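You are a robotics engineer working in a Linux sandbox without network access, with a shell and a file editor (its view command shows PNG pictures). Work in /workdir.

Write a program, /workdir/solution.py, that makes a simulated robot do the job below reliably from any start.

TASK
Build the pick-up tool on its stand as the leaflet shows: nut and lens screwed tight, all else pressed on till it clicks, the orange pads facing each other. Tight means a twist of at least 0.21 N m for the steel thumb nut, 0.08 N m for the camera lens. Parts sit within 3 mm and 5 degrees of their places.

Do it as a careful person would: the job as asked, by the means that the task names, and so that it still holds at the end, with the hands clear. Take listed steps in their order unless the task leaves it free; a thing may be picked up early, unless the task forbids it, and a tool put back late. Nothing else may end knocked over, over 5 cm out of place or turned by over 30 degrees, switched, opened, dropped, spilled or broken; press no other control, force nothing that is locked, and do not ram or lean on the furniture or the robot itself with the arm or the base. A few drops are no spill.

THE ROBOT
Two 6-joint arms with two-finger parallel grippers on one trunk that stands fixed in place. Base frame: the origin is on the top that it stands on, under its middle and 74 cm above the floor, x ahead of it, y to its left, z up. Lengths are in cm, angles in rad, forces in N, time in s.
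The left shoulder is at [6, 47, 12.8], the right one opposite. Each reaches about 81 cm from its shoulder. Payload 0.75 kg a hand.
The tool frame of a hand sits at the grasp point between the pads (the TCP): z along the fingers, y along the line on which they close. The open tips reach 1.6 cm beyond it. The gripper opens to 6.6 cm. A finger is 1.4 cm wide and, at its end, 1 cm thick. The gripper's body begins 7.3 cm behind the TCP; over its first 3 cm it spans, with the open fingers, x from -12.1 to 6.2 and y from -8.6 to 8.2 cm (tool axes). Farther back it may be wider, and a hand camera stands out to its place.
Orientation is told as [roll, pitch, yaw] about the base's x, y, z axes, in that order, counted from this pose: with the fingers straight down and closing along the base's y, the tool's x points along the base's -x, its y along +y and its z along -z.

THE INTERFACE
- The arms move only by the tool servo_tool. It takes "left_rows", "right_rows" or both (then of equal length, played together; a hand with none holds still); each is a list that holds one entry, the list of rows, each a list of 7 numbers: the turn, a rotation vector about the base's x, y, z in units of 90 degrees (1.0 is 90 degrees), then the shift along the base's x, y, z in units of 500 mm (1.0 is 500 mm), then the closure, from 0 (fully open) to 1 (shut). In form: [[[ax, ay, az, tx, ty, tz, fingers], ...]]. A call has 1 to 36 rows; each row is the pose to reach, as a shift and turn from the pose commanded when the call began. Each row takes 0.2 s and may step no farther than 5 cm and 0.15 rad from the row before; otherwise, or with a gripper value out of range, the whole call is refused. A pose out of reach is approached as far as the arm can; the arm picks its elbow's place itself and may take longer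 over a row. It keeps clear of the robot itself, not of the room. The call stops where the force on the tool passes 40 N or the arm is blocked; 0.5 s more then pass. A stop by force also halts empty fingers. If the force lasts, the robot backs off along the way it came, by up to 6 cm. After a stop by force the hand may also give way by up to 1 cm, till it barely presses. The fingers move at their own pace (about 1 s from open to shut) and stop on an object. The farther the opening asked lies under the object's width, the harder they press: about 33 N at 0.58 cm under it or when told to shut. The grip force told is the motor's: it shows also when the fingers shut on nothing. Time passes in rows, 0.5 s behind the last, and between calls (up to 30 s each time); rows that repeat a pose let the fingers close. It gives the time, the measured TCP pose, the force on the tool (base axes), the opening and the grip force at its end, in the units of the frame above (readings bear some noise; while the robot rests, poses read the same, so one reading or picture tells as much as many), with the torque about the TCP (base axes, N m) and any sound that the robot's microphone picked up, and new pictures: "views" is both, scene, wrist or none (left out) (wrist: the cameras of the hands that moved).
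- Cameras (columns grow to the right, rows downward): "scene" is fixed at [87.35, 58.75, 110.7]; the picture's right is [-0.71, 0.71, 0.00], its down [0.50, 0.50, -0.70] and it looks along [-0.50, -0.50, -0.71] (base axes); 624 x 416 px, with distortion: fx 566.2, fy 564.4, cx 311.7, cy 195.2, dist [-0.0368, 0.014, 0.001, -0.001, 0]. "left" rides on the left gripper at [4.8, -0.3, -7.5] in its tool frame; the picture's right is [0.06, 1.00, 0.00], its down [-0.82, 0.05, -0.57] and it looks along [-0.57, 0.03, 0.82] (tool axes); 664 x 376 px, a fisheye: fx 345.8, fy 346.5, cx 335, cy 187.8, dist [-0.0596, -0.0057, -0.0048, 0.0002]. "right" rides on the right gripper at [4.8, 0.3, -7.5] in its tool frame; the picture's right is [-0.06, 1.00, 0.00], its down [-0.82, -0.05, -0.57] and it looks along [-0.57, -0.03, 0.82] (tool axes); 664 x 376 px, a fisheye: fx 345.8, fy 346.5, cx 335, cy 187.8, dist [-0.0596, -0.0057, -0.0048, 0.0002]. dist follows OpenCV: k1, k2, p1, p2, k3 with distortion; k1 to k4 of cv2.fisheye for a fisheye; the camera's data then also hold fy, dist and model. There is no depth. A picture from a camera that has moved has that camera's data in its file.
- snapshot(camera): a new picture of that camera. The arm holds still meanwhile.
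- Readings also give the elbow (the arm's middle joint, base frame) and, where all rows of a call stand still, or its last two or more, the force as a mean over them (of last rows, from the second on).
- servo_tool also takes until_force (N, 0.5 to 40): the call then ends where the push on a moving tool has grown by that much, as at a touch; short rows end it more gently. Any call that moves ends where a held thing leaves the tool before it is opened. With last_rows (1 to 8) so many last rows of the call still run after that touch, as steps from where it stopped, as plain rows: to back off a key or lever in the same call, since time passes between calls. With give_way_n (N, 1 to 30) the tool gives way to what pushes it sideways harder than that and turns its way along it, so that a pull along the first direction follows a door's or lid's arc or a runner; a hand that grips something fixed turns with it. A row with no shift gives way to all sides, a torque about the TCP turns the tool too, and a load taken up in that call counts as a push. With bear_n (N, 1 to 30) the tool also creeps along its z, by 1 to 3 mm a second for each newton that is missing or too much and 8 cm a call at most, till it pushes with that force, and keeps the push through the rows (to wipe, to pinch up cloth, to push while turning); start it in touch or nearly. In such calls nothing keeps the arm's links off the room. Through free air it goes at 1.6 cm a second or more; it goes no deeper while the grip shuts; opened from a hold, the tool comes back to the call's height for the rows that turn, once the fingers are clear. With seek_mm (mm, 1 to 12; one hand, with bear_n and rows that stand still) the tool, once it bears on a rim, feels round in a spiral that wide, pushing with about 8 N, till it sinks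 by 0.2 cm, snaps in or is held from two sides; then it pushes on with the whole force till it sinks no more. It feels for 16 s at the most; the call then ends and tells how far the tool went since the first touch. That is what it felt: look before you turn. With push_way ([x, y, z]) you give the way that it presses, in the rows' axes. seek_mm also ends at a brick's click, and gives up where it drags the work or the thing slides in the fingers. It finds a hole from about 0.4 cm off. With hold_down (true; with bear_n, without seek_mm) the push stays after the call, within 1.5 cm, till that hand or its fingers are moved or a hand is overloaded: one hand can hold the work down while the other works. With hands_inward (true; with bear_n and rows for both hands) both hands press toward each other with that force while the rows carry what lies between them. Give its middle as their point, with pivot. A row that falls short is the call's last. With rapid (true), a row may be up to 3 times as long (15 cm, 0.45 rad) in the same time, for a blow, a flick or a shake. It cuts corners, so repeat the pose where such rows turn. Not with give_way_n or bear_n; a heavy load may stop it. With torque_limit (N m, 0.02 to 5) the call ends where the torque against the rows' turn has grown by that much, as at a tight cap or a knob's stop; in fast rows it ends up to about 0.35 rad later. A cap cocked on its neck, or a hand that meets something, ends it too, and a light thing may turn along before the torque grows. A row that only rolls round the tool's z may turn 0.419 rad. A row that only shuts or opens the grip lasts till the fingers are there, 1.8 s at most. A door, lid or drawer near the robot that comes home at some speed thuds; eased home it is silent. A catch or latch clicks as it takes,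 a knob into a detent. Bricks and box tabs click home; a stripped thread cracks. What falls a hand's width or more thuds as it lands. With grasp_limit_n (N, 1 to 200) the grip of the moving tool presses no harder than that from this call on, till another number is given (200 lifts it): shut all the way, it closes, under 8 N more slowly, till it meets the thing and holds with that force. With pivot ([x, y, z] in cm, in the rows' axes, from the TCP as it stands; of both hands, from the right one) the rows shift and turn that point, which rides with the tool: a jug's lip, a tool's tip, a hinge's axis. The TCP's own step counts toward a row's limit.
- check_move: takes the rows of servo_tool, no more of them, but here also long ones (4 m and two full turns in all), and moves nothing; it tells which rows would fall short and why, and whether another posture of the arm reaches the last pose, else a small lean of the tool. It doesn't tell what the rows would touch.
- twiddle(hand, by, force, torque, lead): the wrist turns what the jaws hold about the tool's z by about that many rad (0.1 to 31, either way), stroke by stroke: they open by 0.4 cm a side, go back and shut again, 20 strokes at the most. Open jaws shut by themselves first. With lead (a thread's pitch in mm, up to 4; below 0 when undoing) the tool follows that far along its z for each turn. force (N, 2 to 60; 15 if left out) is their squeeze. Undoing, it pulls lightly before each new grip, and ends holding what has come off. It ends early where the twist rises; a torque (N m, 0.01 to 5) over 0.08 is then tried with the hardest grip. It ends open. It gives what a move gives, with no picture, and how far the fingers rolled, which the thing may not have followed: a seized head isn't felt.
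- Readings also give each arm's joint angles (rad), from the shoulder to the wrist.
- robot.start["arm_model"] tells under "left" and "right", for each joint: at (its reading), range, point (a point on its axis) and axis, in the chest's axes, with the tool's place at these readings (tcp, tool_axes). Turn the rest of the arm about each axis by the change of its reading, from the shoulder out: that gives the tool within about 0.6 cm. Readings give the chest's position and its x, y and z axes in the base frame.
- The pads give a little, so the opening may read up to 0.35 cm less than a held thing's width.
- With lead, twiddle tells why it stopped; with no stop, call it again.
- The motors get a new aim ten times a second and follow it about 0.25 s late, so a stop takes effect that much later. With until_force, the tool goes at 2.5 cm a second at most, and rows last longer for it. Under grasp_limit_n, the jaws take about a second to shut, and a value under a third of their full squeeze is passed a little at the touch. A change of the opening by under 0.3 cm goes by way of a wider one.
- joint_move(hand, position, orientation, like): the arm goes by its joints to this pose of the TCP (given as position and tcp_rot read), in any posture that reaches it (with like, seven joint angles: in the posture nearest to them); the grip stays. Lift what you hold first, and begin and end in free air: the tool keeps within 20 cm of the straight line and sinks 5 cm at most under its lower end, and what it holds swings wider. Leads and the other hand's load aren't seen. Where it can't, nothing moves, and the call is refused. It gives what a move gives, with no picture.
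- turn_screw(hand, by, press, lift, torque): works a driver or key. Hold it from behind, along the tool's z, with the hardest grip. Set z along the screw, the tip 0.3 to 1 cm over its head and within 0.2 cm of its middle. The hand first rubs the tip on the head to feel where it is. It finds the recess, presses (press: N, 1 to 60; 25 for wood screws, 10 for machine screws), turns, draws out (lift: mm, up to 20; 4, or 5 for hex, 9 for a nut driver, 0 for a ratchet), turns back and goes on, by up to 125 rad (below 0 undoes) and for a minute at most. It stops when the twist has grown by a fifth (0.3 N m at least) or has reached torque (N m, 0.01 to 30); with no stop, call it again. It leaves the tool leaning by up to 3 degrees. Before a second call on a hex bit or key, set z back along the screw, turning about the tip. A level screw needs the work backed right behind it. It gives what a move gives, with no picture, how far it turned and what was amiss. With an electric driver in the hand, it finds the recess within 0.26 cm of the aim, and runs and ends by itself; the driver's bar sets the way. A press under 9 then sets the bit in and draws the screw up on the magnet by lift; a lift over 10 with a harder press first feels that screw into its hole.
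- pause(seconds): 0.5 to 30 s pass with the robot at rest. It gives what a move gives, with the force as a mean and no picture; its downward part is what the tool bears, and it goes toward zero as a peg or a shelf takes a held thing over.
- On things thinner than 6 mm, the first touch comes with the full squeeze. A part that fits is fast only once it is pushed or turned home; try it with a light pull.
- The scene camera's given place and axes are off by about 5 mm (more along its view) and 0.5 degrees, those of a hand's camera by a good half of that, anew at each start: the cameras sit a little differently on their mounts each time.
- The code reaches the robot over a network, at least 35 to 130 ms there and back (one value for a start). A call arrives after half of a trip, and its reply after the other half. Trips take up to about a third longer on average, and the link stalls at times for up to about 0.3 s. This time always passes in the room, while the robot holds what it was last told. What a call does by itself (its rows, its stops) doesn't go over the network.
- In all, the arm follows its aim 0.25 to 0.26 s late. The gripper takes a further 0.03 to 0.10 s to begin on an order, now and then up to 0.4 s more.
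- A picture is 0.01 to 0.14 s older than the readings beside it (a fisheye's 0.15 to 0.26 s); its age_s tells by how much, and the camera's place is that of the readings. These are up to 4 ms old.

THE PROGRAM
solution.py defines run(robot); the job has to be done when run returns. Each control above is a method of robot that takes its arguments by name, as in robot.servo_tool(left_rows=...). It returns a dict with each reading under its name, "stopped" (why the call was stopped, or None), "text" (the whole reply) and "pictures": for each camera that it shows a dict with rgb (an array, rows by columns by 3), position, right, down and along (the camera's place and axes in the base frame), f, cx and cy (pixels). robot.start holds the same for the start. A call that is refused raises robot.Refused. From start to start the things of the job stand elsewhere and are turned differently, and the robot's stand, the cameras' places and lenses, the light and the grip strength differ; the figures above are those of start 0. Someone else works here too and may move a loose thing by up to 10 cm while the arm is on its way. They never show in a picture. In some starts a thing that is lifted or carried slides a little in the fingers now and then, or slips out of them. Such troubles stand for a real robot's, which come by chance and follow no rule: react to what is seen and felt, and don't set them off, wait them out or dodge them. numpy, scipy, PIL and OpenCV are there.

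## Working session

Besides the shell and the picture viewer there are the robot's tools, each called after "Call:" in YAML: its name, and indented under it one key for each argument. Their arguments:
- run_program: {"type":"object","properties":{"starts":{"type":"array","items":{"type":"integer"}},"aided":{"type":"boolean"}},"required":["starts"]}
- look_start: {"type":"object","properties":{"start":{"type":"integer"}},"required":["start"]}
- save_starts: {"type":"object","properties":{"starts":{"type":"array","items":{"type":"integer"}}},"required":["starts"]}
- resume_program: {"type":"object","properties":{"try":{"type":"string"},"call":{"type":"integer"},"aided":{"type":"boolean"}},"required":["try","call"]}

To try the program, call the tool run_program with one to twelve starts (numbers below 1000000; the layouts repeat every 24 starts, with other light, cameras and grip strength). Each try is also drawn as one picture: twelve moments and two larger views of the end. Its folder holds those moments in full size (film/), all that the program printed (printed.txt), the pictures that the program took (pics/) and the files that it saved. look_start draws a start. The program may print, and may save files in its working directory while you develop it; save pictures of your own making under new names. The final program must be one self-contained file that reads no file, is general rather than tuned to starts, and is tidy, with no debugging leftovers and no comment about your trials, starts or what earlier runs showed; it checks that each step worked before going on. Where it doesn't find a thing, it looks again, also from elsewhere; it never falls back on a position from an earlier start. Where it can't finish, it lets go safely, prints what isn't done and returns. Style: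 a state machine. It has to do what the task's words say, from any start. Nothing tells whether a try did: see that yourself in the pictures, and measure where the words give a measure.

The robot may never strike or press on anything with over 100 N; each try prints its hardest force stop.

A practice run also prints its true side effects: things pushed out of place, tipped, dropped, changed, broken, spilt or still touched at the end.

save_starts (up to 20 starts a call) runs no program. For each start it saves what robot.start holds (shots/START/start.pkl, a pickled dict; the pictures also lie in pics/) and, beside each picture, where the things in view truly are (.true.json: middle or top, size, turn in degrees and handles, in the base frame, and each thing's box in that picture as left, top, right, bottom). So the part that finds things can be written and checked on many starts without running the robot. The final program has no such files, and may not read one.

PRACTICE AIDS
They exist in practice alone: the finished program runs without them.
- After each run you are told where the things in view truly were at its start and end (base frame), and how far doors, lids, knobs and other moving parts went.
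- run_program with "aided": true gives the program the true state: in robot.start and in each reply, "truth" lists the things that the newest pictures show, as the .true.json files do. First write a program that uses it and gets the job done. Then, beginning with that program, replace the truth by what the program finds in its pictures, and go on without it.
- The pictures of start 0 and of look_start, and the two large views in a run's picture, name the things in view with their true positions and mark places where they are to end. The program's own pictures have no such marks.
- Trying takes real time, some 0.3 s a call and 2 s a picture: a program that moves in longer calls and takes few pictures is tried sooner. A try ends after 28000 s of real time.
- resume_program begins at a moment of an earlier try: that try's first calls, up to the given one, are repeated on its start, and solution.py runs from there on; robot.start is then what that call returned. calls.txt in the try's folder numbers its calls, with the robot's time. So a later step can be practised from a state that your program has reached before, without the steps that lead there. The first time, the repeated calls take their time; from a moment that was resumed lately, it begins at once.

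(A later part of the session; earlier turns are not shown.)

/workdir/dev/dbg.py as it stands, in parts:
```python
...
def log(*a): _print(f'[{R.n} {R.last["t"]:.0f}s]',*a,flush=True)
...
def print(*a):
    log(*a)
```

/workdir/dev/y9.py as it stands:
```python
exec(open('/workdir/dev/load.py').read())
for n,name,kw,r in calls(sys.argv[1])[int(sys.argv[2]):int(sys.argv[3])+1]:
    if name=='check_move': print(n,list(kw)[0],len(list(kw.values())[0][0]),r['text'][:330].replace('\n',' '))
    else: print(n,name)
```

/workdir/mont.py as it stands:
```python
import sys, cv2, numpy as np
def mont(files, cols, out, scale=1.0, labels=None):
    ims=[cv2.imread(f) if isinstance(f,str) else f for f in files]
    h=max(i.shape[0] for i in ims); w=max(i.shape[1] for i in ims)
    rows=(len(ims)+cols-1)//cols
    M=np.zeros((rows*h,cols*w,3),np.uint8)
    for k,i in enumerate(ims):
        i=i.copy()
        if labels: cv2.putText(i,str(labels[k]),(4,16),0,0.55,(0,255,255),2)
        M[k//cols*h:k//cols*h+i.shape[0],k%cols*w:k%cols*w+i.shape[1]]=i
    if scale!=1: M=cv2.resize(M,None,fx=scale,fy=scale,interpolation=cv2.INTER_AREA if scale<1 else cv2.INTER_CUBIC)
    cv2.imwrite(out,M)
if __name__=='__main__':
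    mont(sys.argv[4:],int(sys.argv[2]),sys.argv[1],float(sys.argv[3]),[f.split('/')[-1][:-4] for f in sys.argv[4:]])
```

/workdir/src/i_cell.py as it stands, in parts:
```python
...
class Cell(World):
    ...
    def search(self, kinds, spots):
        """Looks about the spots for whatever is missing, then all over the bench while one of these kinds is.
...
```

```bash
cd /workdir; cat dev/w6.py; cat > dev/z1.py <<'E'
import re,glob,sys,collections
# per part: outcome sequence (snap at insertion / press / pops)
tot=collections.Counter()
for f in sorted(glob.glob('/workdir/runs/04[5-9]_start*/log.txt')+glob.glob('/workdir/runs/05*_start*/log.txt')):
    cur=None;seq=[]
    def flush():
        if cur and cur in sys.argv[1:]: tot[(cur,' '.join(seq))]+=1; 
        if cur and cur in sys.argv[1:] and 'pop' in seq: print(f.split('/')[-2],cur,' '.join(seq))
    for l in open(f):
        m=re.search(r'== state\d+ real \d+s ([a-zA-Z ]+?) [\[(]',l)
        if m: flush(); cur=m.group(1); seq=[]; continue
        if '  ! ' in l:
            for w in re.findall(r'snap|pop',l): seq.append(w)
        elif ' inserted' in l: seq.append('ins')
        elif 'CHECK' in l and 'PRESS' in l: seq.append('PRESS')
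        elif 'Trouble' in l: seq.append('T')
    flush()
for k,v in sorted(tot.items()): print(v,k)
E
python3 dev/z1.py finger cup diffuser "ring light"; python3 dev/y9.py 048_start157 213 235 | cut -c1-400
```

```text
import glob,re,sys
for f in sorted(glob.glob(f'runs/{sys.argv[1]}_start*/log.txt')):
    out=[]; cur=''; prev=''
    L=open(f).read().split('\n')
    for i,l in enumerate(L):
        m=re.match(r'\[(\d+) \d+s\] +(.*)',l)
        if not m: continue
        n,t=m.groups()
        if t.startswith('== '): cur=t.split('s ',1)[1][:4] if 'RESEAT' not in t else 'R'; ph='pick'
        if t.startswith('RESEAT'): out.append(f"R({t.split()[2][:4]},{t.split()[1]},{re.search(r'w[0-9.]+ -?[0-9]+/-?[0-9]+',t)[0]})")
        if t.startswith('inserted'): ph='ins'
        if t.startswith('CHECK') and 'PRESS' in t: ph='press'
        if t.startswith(('range','stroke')): ph='screw'
        if t.startswith('!') and 'pop' in t: out.append(f"POP@{n}:{cur}-{ph}" if cur!='R' else 'pop'); 
        elif t.startswith('!') and 'snap' in t and cur=='R': out.append('snap')
    print(f[5:-8],' '.join(out)[:420])
045_start72 ring light ins PRESS pop snap
045_start73 ring light ins PRESS snap pop
045_start76 cup ins snap PRESS pop PRESS T
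045_start79 ring light pop ins PRESS snap
045_start82 ring light ins PRESS snap pop
045_start83 ring light ins PRESS snap pop
047_start86 ring light ins PRESS pop snap
047_start86 diffuser snap pop ins
047_start90 cup ins PRESS pop PRESS T
047_start90 cup pop
047_start90 cup pop
047_start92 ring light pop ins PRESS snap
047_start93 ring light ins PRESS pop snap
047_start94 ring light ins PRESS pop snap
047_start95 ring light ins PRESS pop snap
048_start148 ring light pop ins PRESS snap
048_start151 ring light pop ins PRESS snap
048_start151 diffuser snap pop ins
048_start152 ring light pop ins PRESS snap
048_start153 ring light ins PRESS pop snap
048_start153 diffuser snap pop ins
048_start154 ring light pop ins PRESS snap
048_start160 finger ins PRESS pop PRESS snap
048_start160 ring light ins PRESS pop snap
048_start161 ring light pop ins PRESS snap
048_start162 ring light pop ins PRESS snap
048_start163 ring light pop ins PRESS snap
6 ('cup', '')
12 ('cup', 'T')
3 ('cup', 'T ins PRESS snap')
2 ('cup', 'ins PRESS PRESS T')
1 ('cup', 'ins PRESS T')
1 ('cup', 'ins PRESS pop PRESS T')
33 ('cup', 'ins PRESS snap')
4 ('cup', 'ins T')
1 ('cup', 'ins snap PRESS pop PRESS T')
2 ('cup', 'pop')
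24 ('cup', 'snap ins')
1 ('cup', 'snap ins T T T')
1 ('diffuser', '')
1 ('diffuser', 'ins T T T')
22 ('diffuser', 'snap ins')
3 ('diffuser', 'snap pop ins')
12 ('finger', '')
9 ('finger', 'T')
1 ('finger', 'T T ins PRESS T')
2 ('finger', 'T T ins PRESS snap')
1 ('finger', 'T snap ins')
1 ('finger', 'ins PRESS pop PRESS snap')
1 ('finger', 'ins PRESS snap')
1 ('finger', 'ins T')
1 ('finger', 'ins T T')
48 ('finger', 'snap ins')
1 ('finger', 'snap ins T')
1 ('finger', 'snap ins T T T T')
7 ('ring light', 'ins PRESS pop snap')
7 ('ring light', 'ins PRESS snap')
3 ('ring light', 'ins PRESS snap pop')
9 ('ring light', 'pop ins PRESS snap')
213 snapshot
214 left_rows 12 left hand would fall short: row 3, 4, 5, 6, 7, 8, 9, 10, 11, 12 (row 3: the arm would meet the robot's body; short by 1.7 cm and 0.227 rad; another posture of the arm reaches the last pose)
215 left_rows 30 left hand would fall short: row 23, 24, 25, 26, 27, 28, 29, 30 (row 23: the arm would meet the robot's body; short by 1.0 cm and 0.052 rad; another posture of the arm reaches the last pose)
216 left_rows 16 left hand would fall short: row 7, 8, 9, 10, 11, 12, 13, 14, 15, 16 (row 7: the arm would meet the robot's body; short by 0.7 cm and 0.279 rad; no clear posture reaches the last pose from here; it does with the tool turned by [0.192, -0.192, 0.017] rad about the base axes)
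217 left_rows 28 left hand would fall short: row 23, 24, 25, 26, 27, 28 (row 23: the arm would meet the robot's body; short by 4.7 cm and 0.175 rad; no clear posture reaches the last pose from here; it does with the tool turned by [0.192, -0.192, 0.017] rad about the base axes)
218 left_rows 4 every row is in reach
219 left_rows 5 every row is in reach
220 servo_tool
221 snapshot
222 left_rows 16 left hand would fall short: row 5, 6, 7, 8, 9, 10, 11, 12, 13, 14, 15, 16 (row 5: the arm would meet the robot's body; short by 0.2 cm and 0.122 rad; no clear posture reaches the last pose from here; it does with the tool turned by [0.192, -0.175, 0.052] rad about the base axes)
223 left_rows 28 left hand would fall short: row 3, 4, 5, 6, 7, 8, 9, 10, 11, 12, 13, 14, 15, 16, 17, 18, 19, 20, 21, 22, 23, 24, 25, 26, 27, 28 (row 3: the arm would meet the robot's body; short by 2.1 cm and 0.192 rad; no clear posture reaches the last pose from here; it does with the tool turned by [0.192, -0.175, 0.052] rad about the base ax
224 left_rows 22 left hand would fall short: row 3, 4, 5, 6, 7, 8, 9, 10, 11, 12, 13, 14, 15, 16, 17, 18, 19, 20, 21, 22 (row 3: the arm would meet the robot's body; short by 0.9 cm and 0.122 rad; another posture of the arm reaches the last pose)
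225 left_rows 22 left hand would fall short: row 3, 4, 5, 6, 7, 8, 9, 10, 11, 12, 13, 14, 15, 16, 17, 18, 19, 20, 21, 22 (row 3: the arm would meet the robot's body; short by 2.1 cm and 0.192 rad; another posture of the arm reaches the last pose)
226 left_rows 22 left hand would fall short: row 3, 4, 5, 6, 7, 8, 9, 10, 11, 12, 13, 14, 15, 16, 17, 18, 19, 20, 21, 22 (row 3: the arm would meet the robot's body; short by 1.7 cm and 0.175 rad; another posture of the arm reaches the last pose)
227 left_rows 22 left hand would fall short: row 3, 4, 5, 6, 7, 8, 9, 10, 11, 12, 13, 14, 15, 16, 17, 18, 19, 20, 21, 22 (row 3: the arm would meet the robot's body; short by 2.1 cm and 0.192 rad; another posture of the arm reaches the last pose)
228 left_rows 16 left hand would fall short: row 3, 4, 5, 6, 7, 8, 9, 10, 11, 12, 13, 14, 15, 16 (row 3: the arm would meet the robot's body; short by 4.9 cm and 0.279 rad; another posture of the arm reaches the last pose)
229 left_rows 22 left hand would fall short: row 3, 4, 5, 6, 7, 8, 9, 10, 11, 12, 13, 14, 15, 16, 17, 18, 19, 20, 21, 22 (row 3: the arm would meet the robot's body; short by 2.1 cm and 0.192 rad; another posture of the arm reaches the last pose)
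230 left_rows 10 left hand would fall short: row 3, 4, 5, 6, 7, 8, 9, 10 (row 3: the arm would meet the robot's body; short by 5.0 cm and 0.244 rad; another posture of the arm reaches the last pose)
231 left_rows 29 left hand would fall short: row 3, 4, 5, 6, 7, 8, 9, 10, 11, 12, 13, 14, 15, 16, 17, 18, 19, 20, 21, 22, 23, 24, 25, 26, 27, 28, 29 (row 3: the arm would meet the robot's body; short by 2.1 cm and 0.192 rad; another posture of the arm reaches the last pose)
232 left_rows 22 left hand would fall short: row 3, 4, 5, 6, 7, 8, 9, 10, 11, 12, 13, 14, 15, 16, 17, 18, 19, 20, 21, 22 (row 3: the arm would meet the robot's body; short by 0.9 cm and 0.122 rad; another posture of the arm reaches the last pose)
233 left_rows 22 left hand would fall short: row 3, 4, 5, 6, 7, 8, 9, 10, 11, 12, 13, 14, 15, 16, 17, 18, 19, 20, 21, 22 (row 3: the arm would meet the robot's body; short by 2.1 cm and 0.192 rad; another posture of the arm reaches the last pose)
234 left_rows 22 left hand would fall short: row 3, 4, 5, 6, 7, 8, 9, 10, 11, 12, 13, 14, 15, 16, 17, 18, 19, 20, 21, 22 (row 3: the arm would meet the robot's body; short by 1.7 cm and 0.175 rad; another posture of the arm reaches the last pose)
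235 left_rows 22 left hand would fall short: row 3, 4, 5, 6, 7, 8, 9, 10, 11, 12, 13, 14, 15, 16, 17, 18, 19, 20, 21, 22 (row 3: the arm would meet the robot's body; short by 2.1 cm and 0.192 rad; another posture of the arm reaches the last pose)
```

```bash
cd /workdir; cat src/f_arm.py src/h_plan.py
```

```text
# ----------------------------------------------------------------------------------------
# An arm: readings, its camera, and motion in spite of soft joints
# ----------------------------------------------------------------------------------------

FULL_OPENING = 6.6
TIP = 1.5
MOST_ROWS = 36


class Trouble(Exception):
    """A step did not go as it should."""


class Arm:
    DEAD_BAND = np.array([5, 10, 4.5, 3, 2.5, 5]) * 1e-3
    STIFFNESS = np.array([85, 265, 227, 48, 42, 10.4])
    OFFSETS = np.array([1.5, 1.5, 1.5, 1.5, 1.5, 4.0]) * DEG
    WOBBLE = np.array([0.06, 0.08, 0.08, 0.15, 0.15, 0.2]) * DEG

    def __init__(self, robot, side, belief):
        self.robot, self.side, self.belief = robot, side, belief
        self.sign = 1 if side == "left" else -1
        self.shoulder = np.array([6.0, 47.0 * self.sign, 12.8])
        self.lens = Lens(robot.start["pictures"][side])
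        axes = np.array([[0.06 * self.sign, 0.998, 0], [-0.817, 0.049 * self.sign, -0.575],
                         [-0.574, 0.034 * self.sign, 0.818]]).T
        self.mount = pose((4.75, -0.29 * self.sign, -7.55), Rotation.from_matrix(axes).as_matrix())
        self.offsets, self.wobble, self.lead, self.sag = np.zeros((4, 6))
        self.closure, self.q, self.held, self.width = 0.0, None, None, 0.0
        self.snaps = self.pops = 0
        belief.reset(self, block_diag(np.diag(self.OFFSETS ** 2), np.diag(self.WOBBLE ** 2), spread(0.3, 0.25)))
        self.take(robot.start)
        self.aim = joints_for(self.shoulder, pose(robot.start[side + "_position"], DOWN))
        self.free = True

    def correct(self, change):
        self.offsets = self.offsets + change[:6]
        self.wobble = self.wobble + change[6:12]
        self.mount = moved(self.mount, change[12:])

    def take(self, reply):
        """Notes the readings; the farther the joints have moved, the less is known of their wobble."""
        side = self.side
        rotation = Rotation.from_euler("xyz", reply[side + "_tcp_rot"]).as_matrix() @ DOWN
        q = joints_for(self.shoulder, pose(reply[side + "_position"], rotation))
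        if self.q is not None:
            way = np.abs(q - self.q)
            kept = np.exp(-way / 0.15 - way.max() / 0.6)
            self.wobble = self.wobble * kept
            noise = np.r_[np.ones(6) * way.max() * (0.015 * DEG) ** 2, (1 - kept ** 2) * self.WOBBLE ** 2, np.zeros(6)]
            self.belief.evolve(self, np.r_[np.ones(6), kept, np.ones(6)], np.diag(noise))
        self.q, self.reply = q, reply
        self.opening = reply[side + "_gripper_width"]
        return reply

    def distrust(self):
        """Allows that the hand may be some millimetres from where it is believed to be."""
        self.belief.evolve(self, np.ones(18), np.diag(np.r_[np.zeros(6), 3 * self.WOBBLE, np.zeros(6)] ** 2))

    @property
    def tool(self):
        return self.tool_at(self.q)

    def tool_at(self, q):
        return chain(self.shoulder, q + self.offsets + self.wobble)[0]

    def joints(self, tool):
        """The readings at which the tool truly has this pose."""
        return joints_for(self.shoulder, tool) - self.offsets - self.wobble

    def joint_twists(self, frame):
        """How the tool moves with each joint, as twists in the axes of a frame."""
        _, points, axes = chain(self.shoulder, self.q + self.offsets + self.wobble)
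        return adjoint(inverse(frame)) @ np.c_[axes, np.cross(points, axes)].T

    def sight(self, thing):
        """The thing's pose as the camera should see it, and how that depends on what the belief holds."""
        if thing.holder is self:
            seen_at, by_joints = inverse(self.mount) @ thing.at, np.zeros((6, 6))
        else:
            seen_at, by_joints = inverse(self.tool @ self.mount) @ thing.at, self.joint_twists(thing.at)
        return seen_at, {thing: np.eye(6), self: -np.hstack([by_joints, by_joints, adjoint(inverse(seen_at))])}

    def look(self):
        picture = self.robot.snapshot(camera=self.side)["pictures"][self.side]
        return View(picture, self.lens, self.mount, self.opening)

    def rows(self, path):
        start = chain(self.shoulder, self.aim)[0]
        rows, before = [], np.zeros(3)
        for q in path:
            tool = chain(self.shoulder, q)[0]
            vector = turn_vector(tool[:3, :3] @ start[:3, :3].T)
            before = min(vector, vector - 2 * np.pi * unit(vector), key=lambda v: np.linalg.norm(v - before))
            rows.append(np.r_[before / (np.pi / 2), (tool[:3, 3] - start[:3, 3]) / 50, self.closure].tolist())
        return {self.side + "_rows": [rows]}

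    def paced(self, start, stops, share=1.0):
        """The stops, with as many rows between them as keep each step within a share of what a row may take."""
        path = []
        for end in stops:
            tools = [chain(self.shoulder, q)[0] for q in np.linspace(start, end, 2 + int(np.abs(end - start).max() / 0.2))]
            steps = np.array([twist_between(a, b) for a, b in zip(tools, tools[1:])])
            turning = 0.4 if np.abs(end - start)[:5].max() < 1e-9 else 0.14
            longest = max(np.linalg.norm(steps[:, :3], axis=1).max() / turning, np.linalg.norm(steps[:, 3:], axis=1).max() / 4.6)
            path += list(np.linspace(start, end, 2 + int(len(steps) * longest / share))[1:])
            start = end
        return path

    def play(self, path, **options):
        """Moves the joints' aim along a path; true if it was run to its end."""
        path = self.paced(self.aim, path)
        for first in range(0, len(path), MOST_ROWS):
            part = path[first:first + MOST_ROWS]
            reply = self.take(self.robot.servo_tool(**self.rows(part), views="none", **options))
            stopped = bool(reply["stopped"]) or "out of reach" in reply["text"]
            self.aim, self.free = self.q if stopped else part[-1], False
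            heard = reply.get("heard") or ""
            self.snaps, self.pops = self.snaps + heard.count("snap"), self.pops + heard.count("pop")
            if self.held and (self.opening < 0.55 * self.width or "left the tool" in (reply["stopped"] or "")):
                raise Trouble(f"the {self.part_with().kind} slipped out of the {self.side} hand")
            if stopped:
                return False
        return True

    def part_with(self):
        """Notes that the hand no longer holds its part; gives the part."""
        part, self.held = self.held, None
        part.at, part.holder = self.tool @ part.at, None
        return part

    def aims(self, path):
        """The aims that take the joints along a path: ahead of them by their sag and their dead band."""
        if self.free:
            self.sag = self.aim - self.q - self.lead
        aims = []
        for before, q in zip([self.q] + path, path):
            self.lead = np.clip(self.lead + 3 * (q - before), -self.DEAD_BAND, self.DEAD_BAND)
            aims.append(q + self.lead + self.sag)
        return aims

    def follow(self, path, holds=1, **options):
        """Moves the joints along a path in free air; true if they got to its end."""
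        aims = self.aims(path)
        self.free = self.play(aims + aims[-1:] * holds, **options)
        return self.free

    def load(self, force):
        """How far the aim must be from the joints for the hand to push with a force."""
        return force @ self.joint_twists(pose(self.tool[:3, 3]))[3:] / 100 / self.STIFFNESS

    def nudge(self, shift, yaw=0.0):
        """The joints' change for a short shift of the fingertips by the shoulder's lift and the wrist alone.

        Unlike a straight move, it keeps its line even where a joint sticks or the hand is held up.
        """
        joints, change = [1, 3, 4, 5], np.zeros(6)
        twists = self.joint_twists(pose(apply(self.tool, Z * TIP)))
        change[joints] = np.linalg.solve(twists[2:, joints], np.r_[yaw, shift])
        return change

    def ramp(self, aim, rows, holds=1, **options):
        return self.play(list(np.linspace(self.aim, aim, rows + 1)[1:]) + [aim] * holds, **options)

    def roll(self, angle, rows=1, holds=0, **options):
        return self.ramp(self.aim + np.r_[np.zeros(5), angle], rows, holds, **options)

    def reset_aim(self):
        """Makes the aim known again by naming a pose outright."""
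        goal = chain(self.shoulder, self.q + self.sag)[0]
        angles = Rotation.from_matrix(goal[:3, :3] @ DOWN).as_euler("xyz")
        aim = self.q + self.sag
        self.take(self.robot.joint_move(hand=self.side, position=goal[:3, 3].tolist(), orientation=angles.tolist(),
                                        like=list(self.reply[self.side + "_joint angles"])))
        self.aim, self.free = aim, False

    def line(self, goal, step, start=None):
        """Joint readings along a straight line to a pose."""
        start = self.tool if start is None else start
        shift, turning = goal[:3, 3] - start[:3, 3], turn_vector(goal[:3, :3] @ start[:3, :3].T)
        n = int(max(np.linalg.norm(shift) / step, np.linalg.norm(turning) / 0.11)) + 1
        return [self.joints(pose(start[:3, 3] + shift * k / n, turn(turning * k / n) @ start[:3, :3]))
                for k in range(1, n + 1)]

    def glide(self, goal, step=3.0, **options):
        return self.follow(self.line(goal, step), **options)

    def can_follow(self, path, more=()):
        few = [path[k] for k in np.unique(np.linspace(0, len(path) - 1, 30).astype(int))] + list(more)
        try:
            return "every row is in reach" in self.robot.check_move(**self.rows(np.array(few) + self.sag))["text"]
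        except self.robot.Refused:
            return False

    def hold(self, rows, **options):
        free = self.free
        done = self.play([self.aim] * rows, **options)
        self.free = free and done
        return done

    def grip(self, opening, **options):
        self.set_jaws(opening)
        return self.hold(1, **options)

    def set_jaws(self, opening):
        """Sets the opening that the next rows ask for."""
        self.closure = float(np.clip(1 - opening / FULL_OPENING, 0, 1))

    # Moves near and in touch

    def reaching(self, point, tip=Z * TIP):
        """The hand's pose, shifted so that a point of it lies at a point of the room."""
        return pose(point - apply(self.tool, tip)) @ self.tool

    def miss(self, goal):
        """The shift that the fingertips, or the foot of what they hold, still lack to a pose."""
        foot = self.held.at[:3, 3] if self.held else Z * TIP
        return apply(goal, foot) - apply(self.tool, foot)

    def hover(self, goal, height):
        """Goes to where the shoulder's lift alone will bring the hand down to a pose, and comes there from above."""
        high, low = (self.joints(goal) + self.nudge(Z * h) for h in (height + 1.5, height))
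        rows = len(self.line(raised(goal, height + 1.5), 0.5))
        self.follow([*np.linspace(self.q, high, rows + 1)[1:], *np.linspace(high, low, 6)[1:]], holds=1)

    def steer(self, goal, drop, guided):
        """The joints' change that lets the hand down and halves its sideways miss; a guided hand is left some slack."""
        aside, yaw = self.miss(goal)[:2], yaw_of(goal @ inverse(self.tool))
        aside = unit(aside) * max(0, np.linalg.norm(aside) - 0.1 * guided)
        return self.nudge(np.r_[aside / 2, -drop], np.sign(yaw) * max(0, abs(yaw) - 0.015 * guided) / 2)

    def sink(self, goal, guide=0.0):
        """Lets the hand down in short steps; true if it got to a pose or something clicked.

        Below the height of the guide, what it holds is led by what it enters.
        """
        snaps, lowest, patience = self.snaps, -self.miss(goal)[2], 8
        while (height := -self.miss(goal)[2]) > 0.06 and self.snaps == snaps:
            if height < lowest - 0.1:
                lowest, patience = height, max(patience, 5)
            if not patience or not self.ramp(self.aim + self.steer(goal, 0.2 * (patience > 2), height < guide), 2, 0):
                return False
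            patience -= 1
        return True

    def rise(self, height):
        """Takes the fingertips straight off what they press on, without dragging it sideways."""
        self.ramp(self.aim + self.nudge(Z * height), int(height / 0.3), 0)

    def press(self, goal, most):
        """Pushes down ever harder, with at most this force, till something clicks or the hand is at a pose."""
        rest, snaps, height, force = self.aim, self.snaps, -self.miss(goal)[2], 3
        while force <= most and height > 0 and self.snaps == snaps:
            if not self.ramp(rest + self.load(-Z * force), 2):
                break
            before, height = height, -self.miss(goal)[2]
            rest = rest + self.steer(goal, before - height, True)
            force += 3 * (before - height < 0.1)
        self.ramp(rest, 2, 0)
# ----------------------------------------------------------------------------------------
# Room for the hand, reach, routes and the choice of grips
# ----------------------------------------------------------------------------------------

JOINT_LOW = np.array([-2.95, -1.75, 0.25, -2.9, 0.2, -2.9])
JOINT_HIGH = np.array([2.95, 1.18, 2.86, 2.9, 2.14, 2.9])
ROUND = np.arange(24) * 15 * DEG
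HALVES, QUARTERS = ROUND[::12], ROUND[::6]

# How a part is gripped (height of the fingertips on it, yaws of the hand); the turns that leave it looking the
# same; how far above its seat it first meets its counterpart, and below what height it is surely in; and the
# opening with which the fingertips can press on its top.
Handling = namedtuple("Handling", "tips yaws turns entry inside pressing")
HANDLING = {
    "plate": Handling(1.05, ROUND, [0.0], 3.7, 0.8, None),
    "nut": Handling(0.6, ROUND, ROUND, 1.25, 0.95, None),
    "blue coupling": Handling(0.9, ROUND, ROUND, 0.9, 0.75, 0.1),
    "red coupling": Handling(0.9, ROUND, ROUND, 0.9, 0.75, 0.1),
    "vacuum block": Handling(1.0, QUARTERS, HALVES, 0.6, 0.3, None),
    "gripper body": Handling(1.8, QUARTERS, HALVES, 0.6, 0.3, None),
    "camera": Handling(2.2, QUARTERS, QUARTERS, 0.6, 0.3, None),
    "lens": Handling(0.85, ROUND, ROUND, 0.55, 0.48, None),
    "cup": Handling(0.5, ROUND, ROUND, 0.7, 0.55, 0.1),
    "finger": Handling(2.2, QUARTERS, [0.0], 0.8, 0.6, 0.1),
    "ring light": Handling(0.25, ROUND, ROUND, 1.5, 1.1, 4.0),
    "diffuser": Handling(0.25, ROUND, ROUND, 0.7, 0.55, 4.0),
}
HANDLES = {"plate": Shape(disc("alu", 3.8, 0, 2.4))}
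LYING_GRIPS = {"finger": 3.55, "blue coupling": 1.8, "red coupling": 1.8, "cup": 1.4, "gripper body": 3.0, "camera": 3.2}

# How far above its seat a screwed part's thread starts, and its pitch; the squeeze and the twist for running
# it down; the squeeze and the twists to try for in tightening it.
Thread = namedtuple("Thread", "start pitch squeeze snug hard tight")
THREADS = {"nut": Thread(0.6, 0.1, 18, 0.08, 200, (0.26, 0.24, 0.22)), "lens": Thread(0.3, 0.1, 7, 0.05, 14, (0.11, 0.1, 0.09))}


def downward(x, y, z, yaw, lean=0.0):
    """A tool pose with the camera looking along the yaw; a positive lean swings the fingers back toward it."""
    return pose((x, y, z), turn(Z * yaw) @ turn(Y * lean) @ DOWN)


def raised(p, height):
    return flat(0, 0, height) @ p


def leans_back(tool):
    """Whether the hand leans as it does to reach in under its own shoulder."""
    return tool[2, 0] > 0.45


def above(tool, height):
    """The hand lifted; drawn back along its fingers too if it would else meet the shoulder or lose sight of what is below."""
    back = tool[:3, 2] * (1, 1, 0) / max(-tool[2, 2], 0.65)
    return pose(height * (Z - back * (tool[2, 0] < 0 or leans_back(tool)))) @ tool


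def top_of(shape, at):
    return at[2, 3] - shape.lowest(-at[:3, :3])


def span(shape, grip):
    """Where the two pads of a hand meet a shape, along the line on which they close."""
    pad = apply(grip, [(x, 0, z) for x in np.linspace(-0.6, 0.6, 5) for z in np.linspace(-0.6, TIP - 0.05, 12)])
    eyes = apply(grip, [(0, -200, 0), (0, 200, 0)])
    return [side * 200 * (1 - shape.cast(eye, pad - eye)[0].min()) for side, eye in zip((-1, 1), eyes)]


def grips(kind, at, lean, skew):
    """The hand's poses, in a part's frame, that take it as it stands or lies; each with the width held."""
    how, shape, axis = HANDLING[kind], SHAPES[kind], at[:3, 2]
    floor = at[2, 3] + shape.lowest(at[:3, :3])
    if abs(axis[2]) > 0.8:
        height = how.tips + 0.7 if axis[2] > 0 else max(shape.middle[2], shape.high[2] - 1.5)
        ways = [(yaw + skew + yaw_of(at), height) for yaw in how.yaws]
    else:
        heights = [LYING_GRIPS.get(kind, how.tips + 0.7), 0.9 * shape.middle[2]]
        ways = product(QUARTERS + np.arctan2(axis[1], axis[0]), heights)
    for yaw, height in ways:
        tool = downward(*apply(at, (0, 0, height)), yaw, lean) @ flat(0, 0, 0.7 - TIP)
        tool = raised(tool, max(0, floor + 0.15 - apply(tool, jaw_points(2))[:, 2].min()))
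        low, high = span(HANDLES.get(kind, shape), inverse(at) @ tool)
        if 0.5 < high - low < FULL_OPENING - 0.6:
            yield inverse(at) @ tool @ flat(0, (low + high) / 2), high - low


@cache
def jaw_points(opening):
    points = []
    for z in (TIP, 0.9, 0.0, -1.2, -2.4, -3.6, -4.8, -6.0):
        up = TIP - z
        thickness = np.clip(0.3 + 0.6 * up, 1.0, 3.4)
        xs = np.linspace(min(-0.7, -0.1 - 0.17 * up), 0.9 + (0.24 if z > -3.6 else 0.32) * up, 4)
        points += [(x, side * (opening / 2 + y), z) for x in xs for y in np.linspace(0, thickness, 4) for side in (-1, 1)]
    return np.array(points)


BODY_POINTS = np.array([(x, y, z) for z, pitch in ((-7.3, 1.6), (-11.0, 3.3))
                        for xs, ys in (((-12.1, 6.2), (-3.0, 3.0)), ((-3.0, 3.3), (-8.6, 8.6)))
                        for x in spaced(*xs, pitch) for y in spaced(*ys, pitch)]
                       + [(x, y, z) for z in (-14, -17, -20) for x in (-3.5, 0, 3.5) for y in (-3.5, 0, 3.5)])


def hand_points(opening):
    return np.vstack([jaw_points(round(opening, 1)), BODY_POINTS])


def forearm_points(arm, q):
    elbow, wrist = chain(arm.shoulder, q)[1][2:4]
    return np.linspace(wrist, elbow, 16)[:10] - Z * 3.5


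class Obstacles:
    """The things that a hand must keep off, and the surroundings that it should."""

    def __init__(self, things, surroundings):
        self.solids = [(*thing.footprint(), thing) for thing in things]
        self.surroundings = surroundings

    def room(self, points, stretch=1, guarded=0.0):
        """The least distance between the points and the things; the robot's own parts may count as farther off."""
        least = 9.0
        middle = (points.min(0) + points.max(0))[:2] / 2
        radius = np.linalg.norm(points[:, :2] - middle, axis=1).max()
        lowest = points[:, 2].min()
        for shape, at, thing in self.solids:
            if np.hypot(*(at[:2, 3] - middle)) < radius + shape.radius + 4 and lowest < at[2, 3] + shape.high[2] + 4:
                local = apply(inverse(at), points)
                distance = shape.distance(local, stretch)
                if thing.base:
                    distance = np.where(local[:, 2] < 0, np.maximum(distance, -local[:, 2]), distance)
                least = min(least, distance.min() + guarded * (thing.kind in ("pole", "arm base")))
        return least


def strain(arm, tool):
    """A cost for the joints' nearness to their ends; infinite beyond them."""
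    q = arm.joints(tool)
    margin = np.minimum(q - JOINT_LOW, JOINT_HIGH - q)
    if margin.min() < 0:
        return np.inf
    margin[2] = min(q[2] - JOINT_LOW[2], 5 * (JOINT_HIGH[2] - q[2]))
    return np.maximum(0, 1 - margin / (0.3, 0.1, 0.8, 0.3, 0.15, 0.8)) ** 2 @ (1, 1, 4, 1, 1, 1)


def hand_cost(arm, tool, opening, obstacles):
    """A cost for a pose of the hand among the obstacles; infinite where it cannot be."""
    cost = strain(arm, tool)
    body, jaws = apply(tool, BODY_POINTS), apply(tool, jaw_points(round(opening, 1)))
    if cost == np.inf or body[:, 2].min() < 0.3 or jaws[:, 2].min() < -0.1:
        return np.inf
    jaw_room = obstacles.room(jaws, 3, 1.5)
    if jaw_room < 0.05:
        return np.inf
    forearm = forearm_points(arm, arm.joints(tool))
    body_room = min(obstacles.room(body, 1, 1.5), obstacles.room(forearm, 1, 1.5) - 1.5)
    if body_room < 1:
        return np.inf
    body_room = min(body_room, body[:, 2].min() + 1.5, obstacles.surroundings.room(np.vstack([body, forearm])))
    return cost + 9 * max(0, 1 - jaw_room / 1.1) ** 2 + 8 * max(0, 1 - body_room / 4) ** 2


def within_reach(arm, tool):
    """The pose, drawn toward the shoulder if the arm would be stretched there."""
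    wrist = tool[:3, 3] - tool[:3, 2] * HAND - arm.shoulder
    allowed = np.sqrt(max(58.8 ** 2 - wrist[2] ** 2, 1.0))
    return flat(*wrist[:2] * min(0, allowed / np.hypot(*wrist[:2]) - 1)) @ tool


def routes(arm, goal, obstacles):
    """Paths of joint readings that take the hand and what it holds over the things to a pose, the best first."""
    points = np.vstack([jaw_points(round(arm.opening, 1))[::5], BODY_POINTS])
    if arm.held:
        points = np.vstack([points, apply(arm.held.at, arm.held.shape.hull)])

    def clearance(q):
        placed = apply(arm.tool_at(q), points)
        return min(obstacles.room(placed), obstacles.surroundings.room(placed), placed[:, 2].min())

    ends = [arm.tool, goal]
    at_ends = [clearance(arm.joints(end)) for end in ends]

    def want(q):
        """How much nearer to the things a pose is than it should be, so far from the route's ends."""
        away = [np.linalg.norm((arm.tool_at(q) - end)[:2, 3]) for end in ends]
        return min(2.5, *(np.array(at_ends) + 0.4 * np.array(away))) - clearance(q)

    narrow = []
    for detour in (None, (26, 20), (24, 36)):
        for height in (0, 10, 14, 18, 22, 27):
            stops = [raised(end, max(0, height - end[2, 3])) for end in ends]
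            if detour:
                middle = arm.tool_at((arm.q + arm.joints(goal)) / 2)
                stops.insert(1, pose((detour[0], detour[1] * arm.sign, max(height, 10)), middle[:3, :3]))
            stops = [within_reach(arm, stop) for stop in stops]
            across = arm.paced(arm.joints(stops[0]), [arm.joints(stop) for stop in stops[1:]], 0.8)
            path = arm.line(stops[0], 3.0) + across + arm.line(goal, 3.0, stops[-1])
            wanting = max(want(q) for q in path)
            if wanting < 0.2:
                yield path
            elif wanting < 2 and min(map(clearance, path)) > min(0.5, *at_ends) - 0.1:
                narrow.append((wanting + 0.2 * len(narrow), path))
    yield from (path for _, path in sorted(narrow, key=lambda entry: entry[0]))
```

```bash
cd /workdir; cat dev/tr.py dev/t30.py dev/load.py; python3 dev/t30.py 048_start160 808 853 | cut -c1-230
```

```text
exec(open('/workdir/dev/load.py').read())
run,word=sys.argv[1:3]; lo,hi=(map(int,sys.argv[3:5]) if len(sys.argv)>3 else (0,99999)); last=None
for n,name,kw,r in calls(run):
    if lo<=n<=hi and r.get('truth') and r.get('pictures'):
        z=[(t['centre'],t['yaw'],t['tilt']) for t in truth_list(r['truth']) if word in t['name']]
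        if z and z!=last: print(n,z); last=z
exec(open('/workdir/dev/load.py').read())
def show(run,lo,hi):
    for n,name,kw,r in calls(run)[lo:hi+1]:
        h='left' if 'left_rows' in kw else 'right' if 'right_rows' in kw else None
        if not h or name!='servo_tool': print(n,name); continue
        rows=np.array(kw[h+'_rows'][0]); print(n,h[0],f"t{r['t']:.1f}",len(rows),(rows[-1,3:6]*500).round(1),(rows[-1,:3]*90).round(1),round(rows[-1,6],2),{k:v for k,v in kw.items() if 'rows' not in k and k!='views'},r[h+'_position'],np.degrees(r[h+'_tcp_rot']).round(1),'F',r[h+'_wrist_force'],r[h+'_gripper_width'],r[h+'_grasp_force'],r.get('heard') or '',(r['stopped'] or '')[:50])
if __name__=='__main__': show(sys.argv[1],int(sys.argv[2]),int(sys.argv[3]))
import sys,glob,pickle,json,time
sys.path.insert(0,'/workdir'); sys.path.insert(0,'/workdir/dev')
from mont import mont
ORDER=[l.strip() for l in open('/workdir/src/ORDER') if l.strip()]
for _f in ORDER: exec(compile(open('/workdir/src/'+_f).read(),'/workdir/src/'+_f,'exec'))
np.set_printoptions(precision=2,suppress=True,linewidth=170)
def read_pose(r,h): return pose(r[h+'_position'],Rotation.from_euler('xyz',r[h+'_tcp_rot']).as_matrix()@DOWN)
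def cam_pose(p):
    u,_,v=np.linalg.svd(np.array([p['right'],p['down'],p['along']],float).T); return pose(p['position'],u@v)
def nominal_mount(h):
    s=1 if h=='right' else -1
    u,_,v=np.linalg.svd(np.array([[-.06*s,.998,0],[-.817,-.049*s,-.575],[-.574,-.034*s,.818]]).T); return pose((4.75,.29*s,-7.55),u@v)
_L={}
def mkview(r,h):
    p=r['pictures'][h]; k=(p['f'],p['cx'])
    if k not in _L: _L[k]=Lens(p)
    v=View(p,_L[k],nominal_mount(h),r[h+'_gripper_width']); v.read=read_pose(r,h); v.cam=v.read@nominal_mount(h); v.h=h; v.r=r; v.rgb=p['rgb']; return v
def old_views(runs=('005_start2','006_start2')):
    out={}
    for run in runs:
        for i,e in enumerate(pickle.load(open(f'/workdir/runs/{run}/log.pkl','rb'))):
            for h in ['left','right']:
                if h in e['r'].get('pictures',{}): out[f'{run[:3]}.{i}{h[0]}']=mkview(e['r'],h)
    return out
def draw(v,items,size=None,zoom=2,centre=None,on_table=False):
    """items: (shape, seen_at[, colour]); size: crop around first item"""
    pts=[(Outline(v,it[0],it[1]).pixels,it[2] if len(it)>2 else (0,0,255)) for it in items]
    im=np.ascontiguousarray(v.rgb[...,::-1]); o=np.zeros(2); wh=np.array([664,376])*zoom
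    if size:
        P=pts[0][0] if len(pts[0][0]) else np.array([[330.,180]]); c=(P.min(0)+P.max(0))/2; wh=np.array(size if np.ndim(size) else (size,size)); zoom=min(wh/(P.max(0)-P.min(0)+24)); o=c-wh/2/zoom
    im=cv2.warpAffine(im,np.array([[1/zoom,0,o[0]],[0,1/zoom,o[1]]]),tuple(int(k) for k in wh),flags=cv2.INTER_CUBIC|cv2.WARP_INVERSE_MAP)
    for P,c in pts:
        for u in (P-o)*zoom: cv2.circle(im,(int(u[0]*16),int(u[1]*16)),16,c,-1,cv2.LINE_AA,4)
    return np.ascontiguousarray(im[::-1,::-1])
def rectify(v,seen_at,z,xr,yr,res=0.02):
    xs,ys=np.meshgrid(np.arange(xr[0],xr[1],res),np.arange(yr[1],yr[0],-res))
    uv=v.lens.project(apply(seen_at,np.dstack([xs,ys,0*xs+z]))).astype(np.float32)
    im=cv2.remap(np.ascontiguousarray(v.rgb[...,::-1]),uv,None,cv2.INTER_CUBIC)
    for x in range(int(xr[0]),int(xr[1])+1):
        for y in range(int(yr[0]),int(yr[1])+1):
            cv2.drawMarker(im,(int(round((x-xr[0])/res)),int(round((yr[1]-y)/res))),(0,0,255) if x%5==0 and y%5==0 else (0,200,0),cv2.MARKER_CROSS,7)
    return im
SH={'left':np.array([6,47,12.8]),'right':np.array([6,-47,12.8])}
def calls(run):
    f=open(glob.glob(f'/workdir/runs/{run}'+('' if 'start' in run else '*')+'/calls.pkl')[0],'rb'); out=[]
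    while True:
        try: out.append(pickle.load(f))
        except Exception: return out
        ps=out[-1][3].get('pictures') or {}
        for h in ps:
            if isinstance(ps[h]['rgb'],str): ps[h]=LazyPic(ps[h]); ps[h].dir=f.name.rsplit('/',1)[0]
class LazyPic(dict):
    def __getitem__(s,k):
        v=dict.__getitem__(s,k)
        return np.ascontiguousarray(cv2.imread(s.dir+'/'+v)[...,::-1]) if k=='rgb' else v
def notes(r): return ' | '.join(l for l in r['text'].split('\n') if not l.startswith(('t:','left_','right_','chest','left joints allow','right joints allow')))
exec(open('/workdir/dev/wrap.py').read())
np.set_printoptions(precision=2,suppress=True,linewidth=170)
class Fake:
    def __init__(s,start): s.start=start
def truth_of(start):
    th={}
    for c in ['scene','left','right']:
        for t in json.load(open(f'/workdir/shots/{start%24}/pics/000_{c}.true.json'))['things']: th[(t['name'],tuple(t['centre']))]=t
    return [t for t in th.values() if t['name'] in KIND]
def replay(run):
    """yields (n, arm, view) for each snapshot, keeping the arms' readings up to date"""
    C=calls(run); B=Belief(); arms={h:Arm(Fake(C[0][3]),h,B) for h in SH}
    def gen():
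        for n,name,kw,r in C[1:]:
            if 'left_position' in r:
                for a in arms.values(): a.take(r)
            if name=='snapshot' and kw['camera'] in arms:
                a=arms[kw['camera']]; p=r['pictures'][a.side]; v=View(p,a.lens,a.mount,a.opening); v.rgb=p['rgb']; v.h=a.side; yield n,a,v
    return B,arms,gen()
def job_of(run,n=None):
    import types
    m=types.ModuleType('<run_path>'); m.__dict__.update(globals()); sys.modules['<run_path>']=m
    fs=sorted(glob.glob(f'/workdir/runs/{run}'+('' if 'start' in run else '*')+'/state*.pkl'),key=lambda f:int(f.split('state')[-1][:-4]))
    f=[f for f in fs if n is None or int(f.split('state')[-1][:-4])<=n] or fs[:1]
    j=pickle.load(open(f[-1],'rb'))
    for t in j.cell.things+j.cell.fixtures: t.shape=SHAPES[t.kind]; t.merit=getattr(t,'merit',SURE)
    return j
def shot_of(W,C,n):
    _,name,kw,r=C[n]; a=W.arms[kw['camera']=='right']; last=[c[3] for c in C[:n] if 'left_position' in c[3]][-1]; a.take(last)
    v=View(r['pictures'][a.side],a.lens,a.mount,a.opening); v.rgb=r['pictures'][a.side]['rgb']; return Shot(a,a.q,v)
808 snapshot
809 r t1047.1 1 [0. 0. 0.] [0. 0. 0.] 0.98 {} [11.31, -11.07, 16.4] [-1.1  1.2 89.7] F [1.6, 5.2, -1.8] 0.0 0.1  
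810 r t1049.5 9 [ -1.4   4.1 -15.6] [ 0.1 -0.   0. ] 0.98 {} [11.17, -10.6, 15.94] [-1.3 -0.4 89.8] F [1.2, 2.6, 4.2] 0.0 0.0  
811 r t1050.5 2 [ 0.1  0.3 -2. ] [-0.3  0.  -0. ] 0.98 {} [11.18, -10.61, 15.64] [-1.3  0.1 89.8] F [1.6, 0.3, 3.2] 0.0 0.0  
812 r t1051.4 2 [ 0.   0.4 -2. ] [-0.2  0.  -0. ] 0.98 {} [11.17, -10.54, 15.46] [-1.3  0.1 89.8] F [1.3, 0.5, 4.3] 0.0 0.1  
813 r t1052.4 2 [ 0.1  0.1 -2. ] [-0.3  0.  -0. ] 0.98 {} [11.18, -10.56, 15.01] [-1.2  0.9 89.8] F [0.0, -2.9, 1.2] 0.0 0.1  
814 r t1053.3 2 [ 0.1  0.3 -2. ] [-0.3  0.  -0. ] 0.98 {} [11.2, -10.44, 14.96] [-1.2  0.6 89.8] F [1.6, 0.6, 5.9] 0.0 0.2  
815 r t1054.3 2 [-0.  -0.3 -2. ] [-0.4  0.1 -0. ] 0.98 {} [11.19, -10.45, 14.96] [-1.2  0.7 89.7] F [0.1, -5.4, 3.8] 0.0 0.0  
816 r t1055.3 2 [ 0.  -0.3 -2. ] [-0.4  0.   0. ] 0.98 {} [11.19, -10.44, 14.95] [-1.1  0.9 89.8] F [-0.4, -6.9, 6.7] 0.0 0.0  
817 r t1056.2 2 [ 0.  -0.4  0. ] [-0.1 -0.  -0. ] 0.98 {} [11.19, -10.43, 14.96] [-1.1  0.9 89.9] F [-1.3, -4.2, 4.5] 0.0 0.1  
818 r t1057.2 2 [ 0.  -0.4  0. ] [-0.1 -0.  -0.1] 0.98 {} [11.19, -10.43, 14.96] [-1.1  0.9 89.9] F [0.3, -4.4, 3.9] 0.0 0.0  
819 r t1059.4 8 [-0.2 -1.7 24.8] [ 4.  -0.5  0. ] 0.98 {} [11.21, -10.74, 16.3] [-1.5 -0.7 89.9] F [1.3, 7.8, -1.3] 0.0 0.1 pop 
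820 r t1060.5 3 [-0.6  4.5  4.7] [-3.   0.8 -0. ] 0.98 {} [11.09, -10.62, 17.1] [-0.9  1.6 89.7] F [-0.7, -9.7, -4.1] 0.0 0.1  
821 r t1062.5 1 [0. 0. 0.] [0. 0. 0.] 0.0 {} [11.1, -10.6, 17.11] [-0.9  1.6 89.7] F [0.2, -2.3, -1.1] 6.57 0.0  
822 snapshot
823 r t1068.1 1 [0. 0. 0.] [0. 0. 0.] 0.98 {} [11.1, -10.61, 17.11] [-0.9  1.6 89.7] F [0.2, -2.3, -1.1] 0.0 5.6  
824 r t1070.1 7 [  3.8  -1.4 -15.9] [ 1.2 -0.2 -0. ] 0.98 {} [11.25, -10.38, 16.13] [-1.1 -0.7 90.1] F [0.2, 2.0, 4.5] 0.0 5.5  
825 r t1071.1 2 [-0.2 -0.8 -2. ] [-0.6  0.1 -0.2] 0.98 {} [11.2, -10.5, 15.78] [-0.9  0.2 90. ] F [-0.3, -1.1, 2.3] 0.0 5.4  
826 r t1072.1 2 [ 0.  -0.1 -2. ] [-0.4  0.  -0.1] 0.98 {} [11.2, -10.56, 15.52] [-0.8  0.8 89.9] F [-0.4, -2.3, 0.5] 0.0 5.6  
827 r t1073.1 2 [ 0.1  0.2 -2. ] [-0.3  0.  -0.1] 0.98 {} [11.22, -10.46, 15.43] [-0.8  0.7 89.9] F [-0.5, 1.0, 4.2] 0.0 5.2  
828 r t1074.1 2 [-0.  -0.3 -2. ] [-0.4  0.1 -0.1] 0.98 {} [11.21, -10.49, 15.14] [-0.8  1.2 89.7] F [0.3, -2.5, 2.1] 0.0 4.7  
829 r t1075.0 2 [ 0.  -0.1 -2. ] [-0.4  0.   0.1] 0.98 {} [11.23, -10.5, 14.93] [-0.7  1.6 89.6] F [-0.5, -2.6, 2.5] 0.0 6.0  
830 r t1076.0 2 [-0.1  0.  -2. ] [-0.3  0.1  0.1] 0.98 {} [11.24, -10.49, 14.94] [-0.7  1.7 89.5] F [-2.2, -6.8, 3.4] 0.0 5.6 snap 
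831 r t1078.2 8 [-0.3 -1.8 24.9] [ 4.  -0.6  0. ] 0.98 {} [11.2, -10.6, 16.51] [-0.9 -0.8 89.7] F [0.5, 10.2, -0.7] 0.0 5.4  
832 r t1079.3 3 [-1.3  5.3  4.8] [-2.8  0.   0.4] 0.98 {} [11.31, -10.58, 17.31] [-1.   1.4 89.6] F [-2.1, -10.4, -4.2] 0.0 5.3  
833 r t1081.7 1 [0. 0. 0.] [0. 0. 0.] 0.0 {} [11.3, -10.61, 17.32] [-1.   1.6 89.6] F [-1.4, -1.8, -0.7] 6.56 0.0  
834 snapshot
835 check_move
836 check_move
837 check_move
838 r t1087.8 18 [  1.3 -21.4  13.4] [  2.5   1.1 -89.2] 0.0 {} [11.19, -12.07, 18.58] [-0.1 -0.5  1.5] F [0.9, 11.0, 2.7] 6.56 0.1  
839 snapshot
840 r t1090.1 1 [0. 0. 0.] [0. 0. 0.] 0.03 {} [11.2, -12.11, 18.57] [-0.2 -0.5  1.5] F [0.9, 10.2, 2.4] 6.56 0.0  
841 r t1092.9 11 [  1.4  -0.3 -73.2] [-1.4 -0.2 -0.3] 0.03 {} [11.33, -12.3, 11.93] [-0.6 -0.6  0.7] F [0.6, 2.3, 4.3] 6.56 0.0  
842 snapshot
843 r t1098.2 16 [ -3.1  -0.6 -36.3] [-0.1  0.3  1.2] 0.03 {} [11.3, -12.37, 8.37] [-0.5 -0.5  1.2] F [1.5, 1.3, 5.0] 6.56 0.0  
844 r t1100.0 1 [0. 0. 0.] [0. 0. 0.] 1.0 {'grasp_limit_n': 6} [11.25, -12.39, 8.13] [-0.7 -0.4  1.3] F [1.2, 4.2, 5.4] 5.19 7.8  
845 r t1100.9 2 [ 0.   0.1 -2. ] [-0.2  0.   0. ] 1.0 {} [11.25, -12.39, 8.13] [-0.7 -0.4  1.4] F [0.8, -3.2, 3.7] 5.19 7.0  
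846 r t1101.9 2 [ 0.   0.1 -2. ] [-0.2  0.   0. ] 1.0 {} [11.25, -12.39, 8.11] [-0.7 -0.4  1.3] F [-0.7, -4.2, 9.2] 5.2 7.4  
847 r t1103.0 2 [ 0.  0. -2.] [-0.2  0.   0. ] 1.0 {} [11.26, -12.38, 8.01] [-0.9 -0.4  1.2] F [-0.3, -3.3, 10.4] 5.21 8.3  
848 r t1103.9 2 [ 0.  0. -2.] [-0.2  0.   0. ] 1.0 {} [11.26, -12.39, 7.92] [-1.  -0.4  1.3] F [0.6, -2.7, 12.8] 5.17 7.5  
849 r t1104.9 2 [ 0.  0. -2.] [-0.2  0.   0. ] 1.0 {} [11.26, -12.39, 7.91] [-1.  -0.4  1.3] F [-1.3, -6.5, 15.3] 5.17 7.4  
850 r t1106.4 2 [ 0.  0. -2.] [-0.2  0.   0. ] 1.0 {} [11.21, -12.4, 7.22] [-1.8 -0.1  1.3] F [0.4, -4.1, 7.4] 5.24 5.7  
851 r t1107.8 1 [0. 0. 0.] [0. 0. 0.] 0.03 {} [11.21, -12.42, 7.23] [-1.8 -0.1  1.3] F [0.5, -0.3, 0.1] 6.46 0.1  
852 r t1111.6 16 [  0.3   0.1 106.8] [ 1.5 -0.2 -0.2] 0.03 {} [11.15, -12.62, 16.57] [-2.3 -0.1  1.4] F [1.3, 0.3, -5.7] 6.46 0.1  
853 check_move
```

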